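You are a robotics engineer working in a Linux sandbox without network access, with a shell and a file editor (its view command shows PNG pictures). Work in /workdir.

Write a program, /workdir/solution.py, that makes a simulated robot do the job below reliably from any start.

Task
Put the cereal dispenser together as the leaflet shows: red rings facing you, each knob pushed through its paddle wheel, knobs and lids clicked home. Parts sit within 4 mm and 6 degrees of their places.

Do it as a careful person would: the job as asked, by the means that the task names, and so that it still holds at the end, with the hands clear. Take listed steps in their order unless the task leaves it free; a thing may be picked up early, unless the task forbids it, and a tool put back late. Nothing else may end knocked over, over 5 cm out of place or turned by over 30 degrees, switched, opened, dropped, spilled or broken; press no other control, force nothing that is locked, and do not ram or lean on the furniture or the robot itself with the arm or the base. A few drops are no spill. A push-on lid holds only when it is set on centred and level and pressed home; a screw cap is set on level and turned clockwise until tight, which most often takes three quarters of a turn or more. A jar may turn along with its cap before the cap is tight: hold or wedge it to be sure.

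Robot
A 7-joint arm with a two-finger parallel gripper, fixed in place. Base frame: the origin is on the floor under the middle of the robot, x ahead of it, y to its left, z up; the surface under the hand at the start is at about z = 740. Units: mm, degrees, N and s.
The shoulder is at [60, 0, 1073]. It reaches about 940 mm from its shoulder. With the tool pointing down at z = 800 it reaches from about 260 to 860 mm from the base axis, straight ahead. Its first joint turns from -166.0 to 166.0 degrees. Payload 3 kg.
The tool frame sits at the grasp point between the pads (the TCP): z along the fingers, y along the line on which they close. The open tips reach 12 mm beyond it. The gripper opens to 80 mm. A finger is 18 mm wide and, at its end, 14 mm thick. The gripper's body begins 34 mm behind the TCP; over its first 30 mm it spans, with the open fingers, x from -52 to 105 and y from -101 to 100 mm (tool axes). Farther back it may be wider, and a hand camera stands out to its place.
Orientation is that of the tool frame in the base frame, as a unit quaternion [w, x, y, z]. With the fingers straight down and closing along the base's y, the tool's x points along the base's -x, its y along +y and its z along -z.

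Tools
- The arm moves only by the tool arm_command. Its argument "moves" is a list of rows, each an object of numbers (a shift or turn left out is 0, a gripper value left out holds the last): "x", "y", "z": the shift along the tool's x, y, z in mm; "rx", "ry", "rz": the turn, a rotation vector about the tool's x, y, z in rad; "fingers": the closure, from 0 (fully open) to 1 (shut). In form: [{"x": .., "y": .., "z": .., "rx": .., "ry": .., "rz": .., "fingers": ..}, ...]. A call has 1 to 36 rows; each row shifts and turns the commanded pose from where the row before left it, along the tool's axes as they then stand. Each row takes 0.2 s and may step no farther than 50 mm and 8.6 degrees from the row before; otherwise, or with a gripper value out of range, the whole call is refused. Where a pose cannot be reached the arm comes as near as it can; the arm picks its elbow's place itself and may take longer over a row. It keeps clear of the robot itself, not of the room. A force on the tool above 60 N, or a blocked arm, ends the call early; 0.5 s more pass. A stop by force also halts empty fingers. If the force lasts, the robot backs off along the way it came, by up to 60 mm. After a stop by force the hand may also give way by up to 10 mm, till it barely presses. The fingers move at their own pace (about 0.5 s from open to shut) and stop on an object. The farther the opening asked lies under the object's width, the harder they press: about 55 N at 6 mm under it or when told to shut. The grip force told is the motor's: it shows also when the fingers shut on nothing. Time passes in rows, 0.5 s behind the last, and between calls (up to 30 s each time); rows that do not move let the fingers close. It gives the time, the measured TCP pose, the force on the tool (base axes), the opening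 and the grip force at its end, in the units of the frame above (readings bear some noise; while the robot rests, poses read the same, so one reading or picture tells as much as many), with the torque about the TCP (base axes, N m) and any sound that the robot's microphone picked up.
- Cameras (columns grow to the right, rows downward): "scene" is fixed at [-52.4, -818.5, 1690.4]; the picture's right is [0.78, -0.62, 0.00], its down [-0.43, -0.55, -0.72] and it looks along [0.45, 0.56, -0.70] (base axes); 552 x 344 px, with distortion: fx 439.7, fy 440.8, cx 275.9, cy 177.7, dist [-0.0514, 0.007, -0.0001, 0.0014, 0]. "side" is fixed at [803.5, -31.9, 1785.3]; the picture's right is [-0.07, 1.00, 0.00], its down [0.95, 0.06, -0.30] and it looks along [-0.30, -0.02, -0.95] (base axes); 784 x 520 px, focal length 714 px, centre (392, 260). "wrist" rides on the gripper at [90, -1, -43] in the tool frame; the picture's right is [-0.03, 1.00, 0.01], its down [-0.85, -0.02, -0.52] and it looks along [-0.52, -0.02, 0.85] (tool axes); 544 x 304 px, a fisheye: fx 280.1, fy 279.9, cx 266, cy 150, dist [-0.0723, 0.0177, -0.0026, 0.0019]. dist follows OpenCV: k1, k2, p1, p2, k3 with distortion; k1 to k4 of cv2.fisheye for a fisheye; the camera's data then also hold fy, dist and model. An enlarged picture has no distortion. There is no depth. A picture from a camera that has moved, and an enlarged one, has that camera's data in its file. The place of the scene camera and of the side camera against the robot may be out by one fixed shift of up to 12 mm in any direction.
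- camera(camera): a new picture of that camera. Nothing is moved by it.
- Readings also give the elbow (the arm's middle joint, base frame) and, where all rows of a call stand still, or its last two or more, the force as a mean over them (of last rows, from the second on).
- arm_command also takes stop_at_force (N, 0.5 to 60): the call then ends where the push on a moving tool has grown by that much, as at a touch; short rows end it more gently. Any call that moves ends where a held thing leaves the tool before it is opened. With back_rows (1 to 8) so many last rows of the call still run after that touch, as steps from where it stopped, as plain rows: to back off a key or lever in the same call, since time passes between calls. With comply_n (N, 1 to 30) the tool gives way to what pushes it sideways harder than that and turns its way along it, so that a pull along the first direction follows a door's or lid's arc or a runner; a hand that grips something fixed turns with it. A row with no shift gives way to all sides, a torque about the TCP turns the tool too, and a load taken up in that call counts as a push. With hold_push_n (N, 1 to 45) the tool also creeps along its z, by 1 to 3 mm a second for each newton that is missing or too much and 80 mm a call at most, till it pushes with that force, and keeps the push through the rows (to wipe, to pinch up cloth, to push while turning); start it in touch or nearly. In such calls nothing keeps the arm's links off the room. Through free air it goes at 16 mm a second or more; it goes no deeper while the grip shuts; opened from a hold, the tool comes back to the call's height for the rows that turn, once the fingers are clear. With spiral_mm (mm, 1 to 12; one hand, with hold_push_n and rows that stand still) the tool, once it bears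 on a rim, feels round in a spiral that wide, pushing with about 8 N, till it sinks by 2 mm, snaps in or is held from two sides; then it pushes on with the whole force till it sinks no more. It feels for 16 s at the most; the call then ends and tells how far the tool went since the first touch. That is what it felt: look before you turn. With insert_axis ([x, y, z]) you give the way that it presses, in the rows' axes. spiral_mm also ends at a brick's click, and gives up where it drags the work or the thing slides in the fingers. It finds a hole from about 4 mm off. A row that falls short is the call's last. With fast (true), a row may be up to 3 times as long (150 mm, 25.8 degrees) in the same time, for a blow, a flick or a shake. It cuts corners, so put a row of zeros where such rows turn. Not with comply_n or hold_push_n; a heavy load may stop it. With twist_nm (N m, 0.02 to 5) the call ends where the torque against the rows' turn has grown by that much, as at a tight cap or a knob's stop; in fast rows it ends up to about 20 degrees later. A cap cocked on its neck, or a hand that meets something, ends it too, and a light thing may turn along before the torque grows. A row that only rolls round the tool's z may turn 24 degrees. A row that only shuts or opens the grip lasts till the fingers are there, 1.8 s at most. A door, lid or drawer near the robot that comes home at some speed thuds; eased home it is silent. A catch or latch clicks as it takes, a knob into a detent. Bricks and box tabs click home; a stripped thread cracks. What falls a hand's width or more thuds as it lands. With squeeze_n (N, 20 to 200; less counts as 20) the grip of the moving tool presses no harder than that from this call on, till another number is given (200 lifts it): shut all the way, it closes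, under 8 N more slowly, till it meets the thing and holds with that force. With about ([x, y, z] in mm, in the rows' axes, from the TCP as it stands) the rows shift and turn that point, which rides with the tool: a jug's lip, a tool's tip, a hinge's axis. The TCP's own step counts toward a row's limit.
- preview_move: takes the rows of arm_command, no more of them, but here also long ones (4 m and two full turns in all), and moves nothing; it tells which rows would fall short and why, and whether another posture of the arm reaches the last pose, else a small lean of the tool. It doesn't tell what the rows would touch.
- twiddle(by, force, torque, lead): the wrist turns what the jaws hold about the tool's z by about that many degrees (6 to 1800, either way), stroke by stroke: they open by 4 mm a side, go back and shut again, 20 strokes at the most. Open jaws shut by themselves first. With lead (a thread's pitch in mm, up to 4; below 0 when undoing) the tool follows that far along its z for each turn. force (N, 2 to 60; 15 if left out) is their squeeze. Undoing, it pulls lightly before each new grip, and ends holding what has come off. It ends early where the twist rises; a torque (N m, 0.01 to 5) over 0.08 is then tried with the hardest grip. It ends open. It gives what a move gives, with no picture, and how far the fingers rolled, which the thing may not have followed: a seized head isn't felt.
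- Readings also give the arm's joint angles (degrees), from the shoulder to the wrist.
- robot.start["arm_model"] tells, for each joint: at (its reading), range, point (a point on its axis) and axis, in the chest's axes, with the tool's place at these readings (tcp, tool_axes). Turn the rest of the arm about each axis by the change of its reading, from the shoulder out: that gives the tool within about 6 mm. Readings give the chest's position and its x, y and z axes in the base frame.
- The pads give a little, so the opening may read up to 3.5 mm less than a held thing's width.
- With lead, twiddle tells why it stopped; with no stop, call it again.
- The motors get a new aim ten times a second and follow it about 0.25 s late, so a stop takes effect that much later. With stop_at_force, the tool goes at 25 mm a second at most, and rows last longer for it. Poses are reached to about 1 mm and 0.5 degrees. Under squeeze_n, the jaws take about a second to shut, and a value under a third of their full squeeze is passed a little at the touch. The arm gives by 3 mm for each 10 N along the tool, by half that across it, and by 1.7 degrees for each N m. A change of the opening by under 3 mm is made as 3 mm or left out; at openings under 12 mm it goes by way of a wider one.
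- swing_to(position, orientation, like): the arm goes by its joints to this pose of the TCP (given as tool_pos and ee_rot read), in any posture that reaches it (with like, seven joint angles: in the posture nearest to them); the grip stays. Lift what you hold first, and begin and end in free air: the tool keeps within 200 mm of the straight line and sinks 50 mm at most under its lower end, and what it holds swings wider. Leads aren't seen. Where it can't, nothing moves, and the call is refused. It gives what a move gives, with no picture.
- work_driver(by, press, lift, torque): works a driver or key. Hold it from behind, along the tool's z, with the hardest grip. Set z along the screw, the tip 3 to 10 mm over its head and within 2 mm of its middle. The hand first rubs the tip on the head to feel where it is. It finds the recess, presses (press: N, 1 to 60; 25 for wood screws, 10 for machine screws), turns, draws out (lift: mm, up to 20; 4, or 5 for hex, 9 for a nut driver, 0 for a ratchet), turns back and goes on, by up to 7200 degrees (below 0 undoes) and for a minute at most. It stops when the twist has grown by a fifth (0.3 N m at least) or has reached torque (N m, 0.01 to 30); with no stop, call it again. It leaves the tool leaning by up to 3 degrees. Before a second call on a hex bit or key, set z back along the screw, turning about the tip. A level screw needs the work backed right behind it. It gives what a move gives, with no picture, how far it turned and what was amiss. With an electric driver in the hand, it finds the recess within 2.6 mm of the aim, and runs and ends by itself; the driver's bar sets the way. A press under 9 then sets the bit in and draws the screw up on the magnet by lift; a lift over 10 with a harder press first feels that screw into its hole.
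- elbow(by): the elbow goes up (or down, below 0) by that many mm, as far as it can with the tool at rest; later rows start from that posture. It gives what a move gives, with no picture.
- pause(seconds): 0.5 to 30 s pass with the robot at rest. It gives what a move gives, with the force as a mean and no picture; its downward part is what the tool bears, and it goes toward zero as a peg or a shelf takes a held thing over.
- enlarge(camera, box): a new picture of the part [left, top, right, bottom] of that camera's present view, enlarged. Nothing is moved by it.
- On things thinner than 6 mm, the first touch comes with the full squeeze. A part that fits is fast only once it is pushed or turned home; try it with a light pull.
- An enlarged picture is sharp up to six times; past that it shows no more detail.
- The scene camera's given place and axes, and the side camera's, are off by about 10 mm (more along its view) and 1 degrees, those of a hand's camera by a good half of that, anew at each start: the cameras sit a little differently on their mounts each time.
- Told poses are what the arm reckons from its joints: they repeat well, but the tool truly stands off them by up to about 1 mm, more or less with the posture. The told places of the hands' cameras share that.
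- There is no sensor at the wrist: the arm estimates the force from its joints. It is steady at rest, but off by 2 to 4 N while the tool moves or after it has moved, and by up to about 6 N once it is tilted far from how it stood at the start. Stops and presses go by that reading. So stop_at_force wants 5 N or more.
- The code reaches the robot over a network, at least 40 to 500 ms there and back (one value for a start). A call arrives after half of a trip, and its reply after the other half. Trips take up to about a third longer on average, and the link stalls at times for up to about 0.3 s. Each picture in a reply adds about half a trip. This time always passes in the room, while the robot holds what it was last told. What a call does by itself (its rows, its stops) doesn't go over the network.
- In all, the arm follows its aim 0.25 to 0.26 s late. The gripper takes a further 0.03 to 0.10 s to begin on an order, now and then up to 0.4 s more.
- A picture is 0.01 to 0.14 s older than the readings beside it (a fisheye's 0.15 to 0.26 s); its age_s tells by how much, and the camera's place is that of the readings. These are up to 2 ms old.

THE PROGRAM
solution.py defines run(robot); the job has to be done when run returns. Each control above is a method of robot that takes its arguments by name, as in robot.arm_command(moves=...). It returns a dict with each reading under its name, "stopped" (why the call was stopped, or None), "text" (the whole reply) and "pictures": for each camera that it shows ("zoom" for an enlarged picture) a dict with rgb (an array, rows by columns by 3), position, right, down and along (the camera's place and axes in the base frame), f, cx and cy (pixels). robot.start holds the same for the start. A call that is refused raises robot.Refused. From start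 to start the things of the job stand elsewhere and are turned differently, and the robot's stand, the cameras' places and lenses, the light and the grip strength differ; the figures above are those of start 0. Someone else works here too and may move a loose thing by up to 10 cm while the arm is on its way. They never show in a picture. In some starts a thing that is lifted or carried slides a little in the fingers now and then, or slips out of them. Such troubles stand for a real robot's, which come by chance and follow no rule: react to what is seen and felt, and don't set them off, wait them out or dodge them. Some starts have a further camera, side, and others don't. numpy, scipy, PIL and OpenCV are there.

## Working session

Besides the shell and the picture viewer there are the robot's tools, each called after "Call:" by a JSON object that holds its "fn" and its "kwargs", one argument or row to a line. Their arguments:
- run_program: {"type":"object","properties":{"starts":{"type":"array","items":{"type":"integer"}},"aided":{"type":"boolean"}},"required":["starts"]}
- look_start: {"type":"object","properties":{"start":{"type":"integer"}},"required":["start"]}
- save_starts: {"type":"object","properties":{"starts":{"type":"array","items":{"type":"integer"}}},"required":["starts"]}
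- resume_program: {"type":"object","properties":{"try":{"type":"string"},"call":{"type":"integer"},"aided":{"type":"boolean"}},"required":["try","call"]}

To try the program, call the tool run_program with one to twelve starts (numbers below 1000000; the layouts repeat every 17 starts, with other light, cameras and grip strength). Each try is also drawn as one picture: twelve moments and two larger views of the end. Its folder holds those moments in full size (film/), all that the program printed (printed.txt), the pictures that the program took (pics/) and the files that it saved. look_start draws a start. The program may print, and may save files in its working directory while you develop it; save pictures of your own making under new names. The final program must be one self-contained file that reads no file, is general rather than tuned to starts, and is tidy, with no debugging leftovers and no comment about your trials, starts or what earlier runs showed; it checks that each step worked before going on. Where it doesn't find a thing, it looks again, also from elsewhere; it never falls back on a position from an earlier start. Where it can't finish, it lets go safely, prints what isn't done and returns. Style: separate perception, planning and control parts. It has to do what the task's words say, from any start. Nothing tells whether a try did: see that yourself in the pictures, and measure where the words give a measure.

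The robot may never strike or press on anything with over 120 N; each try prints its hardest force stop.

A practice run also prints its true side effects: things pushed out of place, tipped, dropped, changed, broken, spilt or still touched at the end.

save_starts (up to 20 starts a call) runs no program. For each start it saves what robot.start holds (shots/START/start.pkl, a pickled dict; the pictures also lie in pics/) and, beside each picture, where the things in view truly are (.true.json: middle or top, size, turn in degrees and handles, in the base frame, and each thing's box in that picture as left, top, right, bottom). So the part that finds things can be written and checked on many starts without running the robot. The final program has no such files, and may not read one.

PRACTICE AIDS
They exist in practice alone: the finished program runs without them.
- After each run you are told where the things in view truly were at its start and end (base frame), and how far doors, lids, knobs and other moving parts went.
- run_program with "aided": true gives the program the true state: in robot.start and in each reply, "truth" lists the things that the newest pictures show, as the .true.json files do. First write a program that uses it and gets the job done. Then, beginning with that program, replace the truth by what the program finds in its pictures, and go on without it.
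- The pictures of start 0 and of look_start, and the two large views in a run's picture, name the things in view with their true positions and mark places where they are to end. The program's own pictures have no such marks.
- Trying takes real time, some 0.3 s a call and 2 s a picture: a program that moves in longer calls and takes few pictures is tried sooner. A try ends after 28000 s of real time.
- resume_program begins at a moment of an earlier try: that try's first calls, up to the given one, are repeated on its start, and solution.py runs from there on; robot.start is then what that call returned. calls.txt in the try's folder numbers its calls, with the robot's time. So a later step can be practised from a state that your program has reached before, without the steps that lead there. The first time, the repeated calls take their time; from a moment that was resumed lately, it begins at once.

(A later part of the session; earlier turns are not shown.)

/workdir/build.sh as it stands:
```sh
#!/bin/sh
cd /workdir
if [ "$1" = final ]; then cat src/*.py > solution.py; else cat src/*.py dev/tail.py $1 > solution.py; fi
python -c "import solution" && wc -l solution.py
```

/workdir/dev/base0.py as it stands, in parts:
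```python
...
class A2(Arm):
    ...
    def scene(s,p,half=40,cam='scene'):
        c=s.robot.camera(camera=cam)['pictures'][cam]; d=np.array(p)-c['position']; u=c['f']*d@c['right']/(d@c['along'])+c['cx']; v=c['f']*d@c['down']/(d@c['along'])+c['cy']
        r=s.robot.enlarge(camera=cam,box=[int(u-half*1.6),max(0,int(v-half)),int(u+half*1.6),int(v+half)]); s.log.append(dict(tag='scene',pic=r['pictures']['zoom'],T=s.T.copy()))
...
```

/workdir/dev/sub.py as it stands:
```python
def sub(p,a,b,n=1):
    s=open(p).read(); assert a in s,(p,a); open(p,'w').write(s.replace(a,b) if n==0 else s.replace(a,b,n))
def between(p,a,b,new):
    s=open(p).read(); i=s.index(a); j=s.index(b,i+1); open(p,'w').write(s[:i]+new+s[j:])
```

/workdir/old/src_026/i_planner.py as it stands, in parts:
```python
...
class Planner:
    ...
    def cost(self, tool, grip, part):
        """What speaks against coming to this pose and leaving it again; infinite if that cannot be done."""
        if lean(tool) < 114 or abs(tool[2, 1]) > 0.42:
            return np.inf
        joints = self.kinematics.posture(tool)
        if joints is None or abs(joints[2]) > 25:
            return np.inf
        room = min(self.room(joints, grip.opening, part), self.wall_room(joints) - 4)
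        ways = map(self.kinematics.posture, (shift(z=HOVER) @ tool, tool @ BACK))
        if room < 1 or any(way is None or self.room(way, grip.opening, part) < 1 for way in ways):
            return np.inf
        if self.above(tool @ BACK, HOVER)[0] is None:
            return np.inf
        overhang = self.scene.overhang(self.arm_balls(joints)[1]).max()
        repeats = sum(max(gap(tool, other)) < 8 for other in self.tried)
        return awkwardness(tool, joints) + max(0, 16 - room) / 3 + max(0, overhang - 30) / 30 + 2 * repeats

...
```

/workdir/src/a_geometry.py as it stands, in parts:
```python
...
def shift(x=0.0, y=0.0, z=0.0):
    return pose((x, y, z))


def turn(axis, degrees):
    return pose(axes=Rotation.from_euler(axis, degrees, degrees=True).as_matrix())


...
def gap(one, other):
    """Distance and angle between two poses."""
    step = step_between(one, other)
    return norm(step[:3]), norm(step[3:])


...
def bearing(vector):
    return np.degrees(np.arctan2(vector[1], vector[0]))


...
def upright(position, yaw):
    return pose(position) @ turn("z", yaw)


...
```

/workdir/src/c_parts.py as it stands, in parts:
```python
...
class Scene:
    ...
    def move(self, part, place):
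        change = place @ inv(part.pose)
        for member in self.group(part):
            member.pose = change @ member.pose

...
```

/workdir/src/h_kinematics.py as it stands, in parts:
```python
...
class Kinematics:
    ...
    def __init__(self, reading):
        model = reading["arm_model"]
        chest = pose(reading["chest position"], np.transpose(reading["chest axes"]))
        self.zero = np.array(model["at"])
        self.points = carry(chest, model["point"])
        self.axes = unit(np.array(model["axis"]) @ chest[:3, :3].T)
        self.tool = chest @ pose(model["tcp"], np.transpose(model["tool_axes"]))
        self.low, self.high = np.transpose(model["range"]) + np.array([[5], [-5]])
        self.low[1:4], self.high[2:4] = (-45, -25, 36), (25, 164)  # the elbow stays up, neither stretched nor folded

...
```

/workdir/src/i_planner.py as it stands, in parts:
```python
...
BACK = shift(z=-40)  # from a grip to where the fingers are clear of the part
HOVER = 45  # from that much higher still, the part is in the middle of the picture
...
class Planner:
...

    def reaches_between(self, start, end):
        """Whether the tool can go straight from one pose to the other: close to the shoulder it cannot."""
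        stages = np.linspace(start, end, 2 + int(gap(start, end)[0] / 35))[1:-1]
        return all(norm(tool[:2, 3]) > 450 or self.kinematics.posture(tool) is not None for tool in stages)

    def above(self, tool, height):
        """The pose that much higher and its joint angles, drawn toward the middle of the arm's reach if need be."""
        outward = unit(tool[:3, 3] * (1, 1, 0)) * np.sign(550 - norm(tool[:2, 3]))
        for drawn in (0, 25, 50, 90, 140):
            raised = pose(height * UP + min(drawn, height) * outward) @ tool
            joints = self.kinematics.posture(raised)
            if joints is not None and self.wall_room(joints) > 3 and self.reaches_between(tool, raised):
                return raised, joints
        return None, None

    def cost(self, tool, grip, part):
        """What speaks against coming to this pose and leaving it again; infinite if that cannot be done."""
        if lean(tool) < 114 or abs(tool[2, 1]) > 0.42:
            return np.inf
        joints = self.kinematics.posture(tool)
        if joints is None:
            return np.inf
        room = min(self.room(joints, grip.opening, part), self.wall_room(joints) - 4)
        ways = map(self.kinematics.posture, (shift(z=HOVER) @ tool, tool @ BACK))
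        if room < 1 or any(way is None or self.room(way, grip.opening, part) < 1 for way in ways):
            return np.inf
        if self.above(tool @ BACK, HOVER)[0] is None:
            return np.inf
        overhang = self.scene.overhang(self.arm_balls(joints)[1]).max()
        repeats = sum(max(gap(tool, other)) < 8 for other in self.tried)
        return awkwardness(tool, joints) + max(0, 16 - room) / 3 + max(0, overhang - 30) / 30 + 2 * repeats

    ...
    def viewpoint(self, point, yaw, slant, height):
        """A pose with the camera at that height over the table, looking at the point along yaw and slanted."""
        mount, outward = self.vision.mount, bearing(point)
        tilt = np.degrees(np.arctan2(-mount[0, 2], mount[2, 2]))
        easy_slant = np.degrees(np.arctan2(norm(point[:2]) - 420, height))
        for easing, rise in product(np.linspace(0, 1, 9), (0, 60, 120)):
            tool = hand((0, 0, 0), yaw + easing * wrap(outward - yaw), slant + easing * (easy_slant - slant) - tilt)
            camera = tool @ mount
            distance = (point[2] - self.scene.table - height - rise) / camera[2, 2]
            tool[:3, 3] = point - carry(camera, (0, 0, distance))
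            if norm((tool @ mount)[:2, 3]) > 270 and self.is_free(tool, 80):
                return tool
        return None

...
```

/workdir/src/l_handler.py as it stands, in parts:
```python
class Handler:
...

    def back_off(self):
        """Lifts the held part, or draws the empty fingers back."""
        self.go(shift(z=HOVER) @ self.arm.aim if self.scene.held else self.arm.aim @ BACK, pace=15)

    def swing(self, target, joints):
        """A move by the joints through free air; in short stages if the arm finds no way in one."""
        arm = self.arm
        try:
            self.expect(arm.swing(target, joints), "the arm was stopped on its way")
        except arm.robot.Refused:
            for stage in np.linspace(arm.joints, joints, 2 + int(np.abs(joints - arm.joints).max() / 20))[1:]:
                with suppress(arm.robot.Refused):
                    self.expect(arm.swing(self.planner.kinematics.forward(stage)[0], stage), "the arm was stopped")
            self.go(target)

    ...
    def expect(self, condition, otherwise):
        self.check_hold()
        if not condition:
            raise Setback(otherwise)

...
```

```bash
cd /workdir && cat > /tmp/e.py <<'E'
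exec(open('dev/sub.py').read())
sub('src/h_kinematics.py','(25, 164)','(25, 169)')
between('src/l_handler.py','    def back_off(','    def swing(','''    def back_off(self):
        """Lifts the held part, or draws the empty fingers back. A folded arm that meets its base leans away from it."""
        arm = self.arm
        target = shift(z=HOVER) @ arm.aim if self.scene.held else arm.aim @ BACK
        arrived = arm.move(target, pace=15)
        if gap(arm.pose, target)[0] > 8 and arm.joints[3] > 160:
            pivot = upright(arm.aim[:3, 3], bearing(arm.aim[:3, 3]))
            arm.move(pivot @ turn("y", 25) @ inv(pivot) @ arm.aim, pace=4)
            arrived = arm.move(shift(z=HOVER) @ arm.aim, pace=15)
        self.expect(arrived, "the arm was stopped on its way")

''')
E
python /tmp/e.py && (python dev/t_plan.py 0 2 4 5 8 > /tmp/p1 & python dev/t_plan.py 9 11 13 15 16 > /tmp/p2; wait; cat /tmp/p1 /tmp/p2 | sed 's/([0-9]*,[0-9]*)//g; s/  */ /g'); ./build.sh
```

```text
 0 | tray |chute |wheel R R | knob MOVE-knob |opper |lid p-20 21s
 2 | tray |chute |wheel R R | knob MOVE-knob |opper |lid p-20 20s
 4 | tray |chute p18 |wheel | knob MOVE-knob |opper p13 |lid 21s
 5 | tray MOVE-tray |chute |wheel R R | knob MOVE-knob MOVE-knob |opper |lid p18 25s
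 8 | tray |chute |wheel | knob MOVE-knob MOVE-knob |opper p24 |lid p-20 19s
 9 | tray p-8 |chute |wheel R | knob MOVE-knob |opper |lid p-32 20s
11 | tray |chute |wheel R | knob MOVE-knob MOVE-knob |opper |lid !! way for the arm 24s
13 | tray |chute |wheel | knob MOVE-knob MOVE-knob |opper |lid p18 21s
15 turn True | tray |chute |wheel MOVE-pper p30q3,94 | knob MOVE-knob |opper |lid 30s
16 | tray |chute p-18 |wheel R | knob MOVE-knob |opper |lid p-20 22s
1798 solution.py
```

```bash
cd /workdir && cat > /tmp/e.py <<'E'
exec(open('dev/sub.py').read())
sub('src/h_kinematics.py','(-45, -25','(-60, -25')
sub('src/i_planner.py',' and self.reaches_between(tool, raised)','')
between('src/i_planner.py','    def reaches_between(','    def above(','')
sub('src/i_planner.py','[:2, 3]) > 270','[:2, 3]) > 295')
E
python /tmp/e.py && (python dev/t_plan.py 0 2 4 5 8 > /tmp/p1 & python dev/t_plan.py 9 11 13 15 16 > /tmp/p2; wait; cat /tmp/p1 /tmp/p2 | sed 's/([0-9]*,[0-9]*)//g; s/  */ /g'); ./build.sh
```

```text
 0 | tray |chute |wheel R R | knob MOVE-knob |opper |lid p-20 22s
 2 | tray |chute |wheel R R | knob MOVE-knob |opper |lid p-20 19s
 4 | tray |chute p18 |wheel | knob MOVE-knob |opper p13 |lid 19s
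 5 | tray MOVE-tray |chute |wheel R R | knob MOVE-knob MOVE-knob |opper |lid p18 22s
 8 | tray |chute |wheel | knob MOVE-knob MOVE-knob |opper p24 |lid p-20 17s
 9 | tray p-8 |chute |wheel R | knob MOVE-knob |opper |lid p-32 21s
11 | tray |chute |wheel R | knob MOVE-knob MOVE-knob |opper |lid !! way for the arm 24s
13 | tray |chute |wheel | knob MOVE-knob MOVE-knob |opper |lid p18 21s
15 turn True | tray |chute |wheel MOVE-pper p30q3,94 | knob MOVE-knob |opper |lid 25s
16 | tray |chute p-18 |wheel R | knob MOVE-knob |opper |lid p-20 20s
1793 solution.py
```

```bash
cd /workdir && cat > /tmp/e.py <<'E'
exec(open('dev/sub.py').read())
sub('src/h_kinematics.py','(-60, -25, 36), (25, 169)','(-62, -55, 36), (55, 169)')
sub('src/i_planner.py','''        if joints is None:
            return np.inf''','''        if joints is None or abs(joints[2]) > 25:
            return np.inf''')
E
python /tmp/e.py && (python dev/t_plan.py 0 5 > /tmp/p1 & python dev/t_plan.py 11 16 > /tmp/p2; wait; cat /tmp/p1 /tmp/p2 | sed 's/([0-9]*,[0-9]*)//g; s/  */ /g'); ./build.sh
```

```text
 0 | tray |chute |wheel R R | knob |opper |lid p-20 21s
 5 | tray p-8 |chute |wheel R R | knob q-4,-82 |opper |lid p18 21s
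11 | tray |chute |wheel R | knob MOVE-knob |opper |lid 23s
16 | tray |chute |wheel R | knob |opper |lid p-20 21s
1793 solution.py
```

Call:
{"fn": "run_program", "kwargs": {
  "starts": [10,13,14,16,8,34]
}}

```text
start 10: the program ran to its end; ended at 874 s after 524 calls; force stops 0; side effects: none; picture: runs/031_start10/film.png
truly, at the start (base frame, mm): dispenser stand middle [672.0, 229.0, 803.0], turned -121.0 degrees; crumb tray middle [440.0, 263.0, 753.0], turned -64.0 degrees; chute middle [497.0, 478.0, 774.0], turned -92.0 degrees; paddle wheel middle [565.0, 563.0, 774.0], turned 136.0 degrees; clear hopper middle [436.0, 633.0, 813.0], turned -60.0 degrees; chute middle [364.0, 477.0, 774.0], turned -76.0 degrees; paddle wheel middle [624.0, 505.0, 774.0], turned -44.0 degrees; clear hopper middle [737.0, 494.0, 813.0], turned 84.0 degrees; wing knob middle [479.0, 70.0, 752.0], turned -94.0 degrees; square lid middle [746.0, -14.0, 761.0], turned -18.0 degrees; wing knob middle [582.0, -26.0, 752.0], turned -100.0 degrees; square lid middle [509.0, -116.0, 761.0], turned 160.0 degrees; thumb nut middle [555.0, -227.0, 752.0], turned -96.0 degrees; thumb nut middle [624.0, -244.0, 752.0], turned -66.0 degrees; axle keeper middle [521.0, -335.0, 760.0], turned -32.0 degrees; long roller middle [708.0, -249.0, 771.0], turned 88.0 degrees
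truly, at the end (base frame, mm): dispenser stand middle [672.0, 229.0, 803.0], turned -121.0 degrees; crumb tray middle [663.0, 235.0, 769.0], turned -121.0 degrees; chute middle [704.0, 277.0, 872.0], turned -121.0 degrees; paddle wheel middle [645.0, 177.0, 890.0], turned 60.0 degrees; clear hopper middle [643.0, 178.0, 966.0], turned -120.0 degrees; chute middle [644.0, 178.0, 872.0], turned -120.0 degrees; paddle wheel middle [705.0, 277.0, 890.0], turned -121.0 degrees; clear hopper middle [703.0, 277.0, 966.0], turned 59.0 degrees; wing knob middle [688.0, 286.0, 890.0], turned -121.0 degrees; square lid middle [643.0, 178.0, 1045.0], turned 60.0 degrees; wing knob middle [628.0, 187.0, 890.0], turned -120.0 degrees; square lid middle [703.0, 277.0, 1045.0], turned -120.0 degrees
Setback: the fingers missed the wing knob.
The dispenser is put together.

start 13: the program ran to its end; ended at 786 s after 492 calls; force stops 1, the hardest at 60 N; side effects: none; picture: runs/031_start13/film.png
truly, at the start (base frame, mm): dispenser stand middle [594.0, 79.0, 796.0], turned -95.0 degrees; crumb tray middle [415.0, 160.0, 746.0], turned -106.0 degrees; chute middle [381.0, 323.0, 768.0], turned -76.0 degrees; paddle wheel middle [546.0, 411.0, 768.0], turned 59.0 degrees; clear hopper middle [695.0, 354.0, 806.0], turned -107.0 degrees; chute middle [429.0, 454.0, 768.0], turned -70.0 degrees; paddle wheel middle [505.0, 342.0, 768.0], turned 59.0 degrees; clear hopper middle [695.0, 492.0, 806.0], turned -22.0 degrees; wing knob middle [428.0, -49.0, 745.0], turned -55.0 degrees; square lid middle [616.0, -175.0, 755.0], turned -155.0 degrees; wing knob middle [405.0, -146.0, 745.0], turned -82.0 degrees; square lid middle [420.0, -243.0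, 755.0], turned 22.0 degrees; wheel rest middle [526.0, 376.0, 744.0], turned -121.0 degrees
truly, at the end (base frame, mm): dispenser stand middle [594.0, 79.0, 796.0], turned -95.0 degrees; crumb tray middle [584.0, 82.0, 763.0], turned -95.0 degrees; chute middle [592.0, 23.0, 864.0], turned -95.0 degrees; paddle wheel middle [604.0, 136.0, 881.0], turned 85.0 degrees; clear hopper middle [592.0, 24.0, 956.0], turned -96.0 degrees; chute middle [603.0, 136.0, 864.0], turned -95.0 degrees; paddle wheel middle [593.0, 23.0, 881.0], turned 84.0 degrees; clear hopper middle [603.0, 136.0, 956.0], turned 85.0 degrees; wing knob middle [574.0, 25.0, 881.0], turned -95.0 degrees; square lid middle [592.0, 24.0, 1033.0], turned -6.0 degrees; wing knob middle [585.0, 138.0, 881.0], turned -95.0 degrees; square lid middle [603.0, 136.0, 1033.0], turned 84.0 degrees
The dispenser is put together.

start 14: the program ran to its end; ended at 883 s after 559 calls; force stops 0; side effects: none; picture: runs/031_start14/film.png
truly, at the start (base frame, mm): dispenser stand middle [779.0, 70.0, 792.0], turned 107.0 degrees; crumb tray middle [591.0, 107.0, 746.0], turned -70.0 degrees; chute middle [468.0, 296.0, 766.0], turned -93.0 degrees; paddle wheel middle [576.0, 376.0, 766.0], turned 84.0 degrees; clear hopper middle [765.0, 296.0, 802.0], turned -28.0 degrees; chute middle [446.0, 381.0, 766.0], turned -128.0 degrees; paddle wheel middle [568.0, 300.0, 766.0], turned -97.0 degrees; clear hopper middle [749.0, 452.0, 802.0], turned 29.0 degrees; wing knob middle [569.0, -49.0, 745.0], turned -90.0 degrees; square lid middle [825.0, -150.0, 754.0], turned -71.0 degrees; wing knob middle [588.0, -152.0, 745.0], turned -78.0 degrees; square lid middle [699.0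, -138.0, 754.0], turned -68.0 degrees; thumb nut middle [580.0, -373.0, 746.0], turned -39.0 degrees; thumb nut middle [644.0, -372.0, 746.0], turned -95.0 degrees; axle keeper middle [602.0, -447.0, 753.0], turned -58.0 degrees
truly, at the end (base frame, mm): dispenser stand middle [781.0, 71.0, 792.0], turned -73.0 degrees; crumb tray middle [771.0, 67.0, 761.0], turned -73.0 degrees; chute middle [799.0, 20.0, 857.0], turned -73.0 degrees; paddle wheel middle [800.0, 20.0, 873.0], turned -73.0 degrees; clear hopper middle [768.0, 122.0, 943.0], turned -73.0 degrees; chute middle [768.0, 122.0, 857.0], turned -73.0 degrees; paddle wheel middle [769.0, 123.0, 873.0], turned 107.0 degrees; clear hopper middle [799.0, 21.0, 943.0], turned 17.0 degrees; wing knob middle [752.0, 117.0, 873.0], turned -73.0 degrees; square lid middle [799.0, 21.0, 1016.0], turned -73.0 degrees; wing knob middle [783.0, 15.0, 873.0], turned -73.0 degrees; square lid middle [768.0, 122.0, 1016.0], turned 17.0 degrees
Setback: the hopper is not where it was.
Setback: the hopper slipped out of the fingers.
The dispenser is put together.

start 16: the program ran to its end; ended at 825 s after 536 calls; force stops 0; side effects: none; picture: runs/031_start16/film.png
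truly, at the start (base frame, mm): dispenser stand middle [563.0, -120.0, 802.0], turned -98.0 degrees; crumb tray middle [391.0, -66.0, 750.0], turned -91.0 degrees; chute middle [359.0, 114.0, 773.0], turned -103.0 degrees; paddle wheel middle [520.0, 216.0, 773.0], turned -125.0 degrees; clear hopper middle [655.0, 153.0, 813.0], turned -97.0 degrees; chute middle [380.0, 244.0, 773.0], turned -91.0 degrees; paddle wheel middle [469.0, 147.0, 773.0], turned -124.0 degrees; clear hopper middle [704.0, 285.0, 813.0], turned -23.0 degrees; wing knob middle [368.0, -232.0, 749.0], turned -102.0 degrees; square lid middle [563.0, -384.0, 758.0], turned 170.0 degrees; wing knob middle [406.0, -310.0, 749.0], turned -90.0 degrees; square lid middle [359.0, -406.0, 758.0], turned -94.0 degrees; thumb nut middle [320.0, -516.0, 749.0], turned -56.0 degrees; thumb nut middle [396.0, -518.0, 749.0], turned -121.0 degrees; long roller middle [470.0, -597.0, 768.0], turned 82.0 degrees; axle keeper middle [353.0, -632.0, 759.0], turned -130.0 degrees
truly, at the end (base frame, mm): dispenser stand middle [572.0, -121.0, 802.0], turned -99.0 degrees; crumb tray middle [560.0, -119.0, 767.0], turned -99.0 degrees; chute middle [584.0, -62.0, 875.0], turned -99.0 degrees; paddle wheel middle [585.0, -62.0, 893.0], turned -99.0 degrees; clear hopper middle [565.0, -181.0, 973.0], turned -99.0 degrees; chute middle [565.0, -181.0, 875.0], turned -99.0 degrees; paddle wheel middle [566.0, -181.0, 893.0], turned 81.0 degrees; clear hopper middle [583.0, -63.0, 973.0], turned -99.0 degrees; wing knob middle [564.0, -59.0, 894.0], turned -99.0 degrees; square lid middle [565.0, -181.0, 1056.0], turned -99.0 degrees; wing knob middle [545.0, -178.0, 894.0], turned -99.0 degrees; square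 lid middle [583.0, -62.0, 1056.0], turned -9.0 degrees
Setback: the lid is not where it was.
The dispenser is put together.

start 8: the program ran to its end; ended at 1282 s after 667 calls; force stops 0; side effects: none; picture: runs/031_start8/film.png
truly, at the start (base frame, mm): dispenser stand middle [564.0, 233.0, 793.0], turned -81.0 degrees; crumb tray middle [381.0, 252.0, 741.0], turned -86.0 degrees; chute middle [273.0, 449.0, 764.0], turned -77.0 degrees; paddle wheel middle [395.0, 522.0, 764.0], turned 97.0 degrees; clear hopper middle [759.0, 535.0, 804.0], turned -175.0 degrees; chute middle [336.0, 637.0, 764.0], turned -81.0 degrees; paddle wheel middle [405.0, 437.0, 764.0], turned 97.0 degrees; clear hopper middle [526.0, 621.0, 804.0], turned -4.0 degrees; wing knob middle [403.0, 80.0, 740.0], turned -41.0 degrees; square lid middle [670.0, 3.0, 750.0], turned 98.0 degrees; wing knob middle [477.0, 11.0, 740.0], turned -63.0 degrees; square lid middle [532.0, -50.0, 750.0], turned -133.0 degrees; long roller middle [631.0, -227.0, 758.0], turned 98.0 degrees; thumb nut middle [429.0, -189.0, 741.0], turned -23.0 degrees; short roller middle [703.0, -202.0, 758.0], turned -75.0 degrees; flaker brush middle [682.0, -280.0, 792.0], turned -77.0 degrees
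truly, at the end (base frame, mm): dispenser stand middle [564.0, 233.0, 793.0], turned -81.0 degrees; crumb tray middle [553.0, 230.0, 759.0], turned -81.0 degrees; chute middle [577.0, 174.0, 865.0], turned -80.0 degrees; paddle wheel middle [578.0, 174.0, 883.0], turned 100.0 degrees; clear hopper middle [558.0, 292.0, 962.0], turned 9.0 degrees; chute middle [557.0, 293.0, 865.0], turned -80.0 degrees; paddle wheel middle [558.0, 293.0, 883.0], turned 100.0 degrees; clear hopper middle [578.0, 173.0, 962.0], turned -80.0 degrees; wing knob middle [558.0, 171.0, 883.0], turned -80.0 degrees; square lid middle [578.0, 173.0, 1044.0], turned -170.0 degrees; wing knob middle [538.0, 289.0, 883.0], turned -80.0 degrees; square lid middle [558.0, 292.0, 1044.0], turned -80.0 degrees
Setback: the crumb tray is not where it was.
Setback: the hopper slipped out of the fingers.
Setback: the hopper is not where it was.
The dispenser is put together.

start 34: the program ran to its end; ended at 917 s after 556 calls; force stops 0; side effects: none; picture: runs/031_start34/film.png
truly, at the start (base frame, mm): dispenser stand middle [599.0, -103.0, 798.0], turned -96.0 degrees; crumb tray middle [417.0, -48.0, 749.0], turned 81.0 degrees; chute middle [417.0, 179.0, 770.0], turned -95.0 degrees; paddle wheel middle [549.0, 245.0, 770.0], turned 87.0 degrees; clear hopper middle [658.0, 156.0, 808.0], turned -23.0 degrees; chute middle [461.0, 256.0, 770.0], turned -74.0 degrees; paddle wheel middle [544.0, 165.0, 770.0], turned 87.0 degrees; clear hopper middle [669.0, 302.0, 808.0], turned 43.0 degrees; wing knob middle [389.0, -242.0, 748.0], turned -118.0 degrees; square lid middle [595.0, -339.0, 757.0], turned -96.0 degrees; wing knob middle [317.0, -316.0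, 748.0], turned -92.0 degrees; square lid middle [425.0, -343.0, 757.0], turned -105.0 degrees; wheel rest middle [547.0, 205.0, 746.0], turned -93.0 degrees
truly, at the end (base frame, mm): dispenser stand middle [602.0, -103.0, 798.0], turned -96.0 degrees; crumb tray middle [592.0, -101.0, 765.0], turned -96.0 degrees; chute middle [598.0, -159.0, 865.0], turned -96.0 degrees; paddle wheel middle [612.0, -47.0, 882.0], turned 84.0 degrees; clear hopper middle [597.0, -158.0, 956.0], turned -6.0 degrees; chute middle [611.0, -47.0, 865.0], turned -96.0 degrees; paddle wheel middle [599.0, -159.0, 882.0], turned 84.0 degrees; clear hopper middle [610.0, -47.0, 956.0], turned -96.0 degrees; wing knob middle [593.0, -46.0, 882.0], turned -96.0 degrees; square lid middle [597.0, -158.0, 1033.0], turned -6.0 degrees; wing knob middle [580.0, -157.0, 882.0], turned -96.0 degrees; square lid middle [610.0, -47.0, 1033.0], turned -6.0 degrees
Setback: the crumb tray is not where it was.
The dispenser is put together.
```

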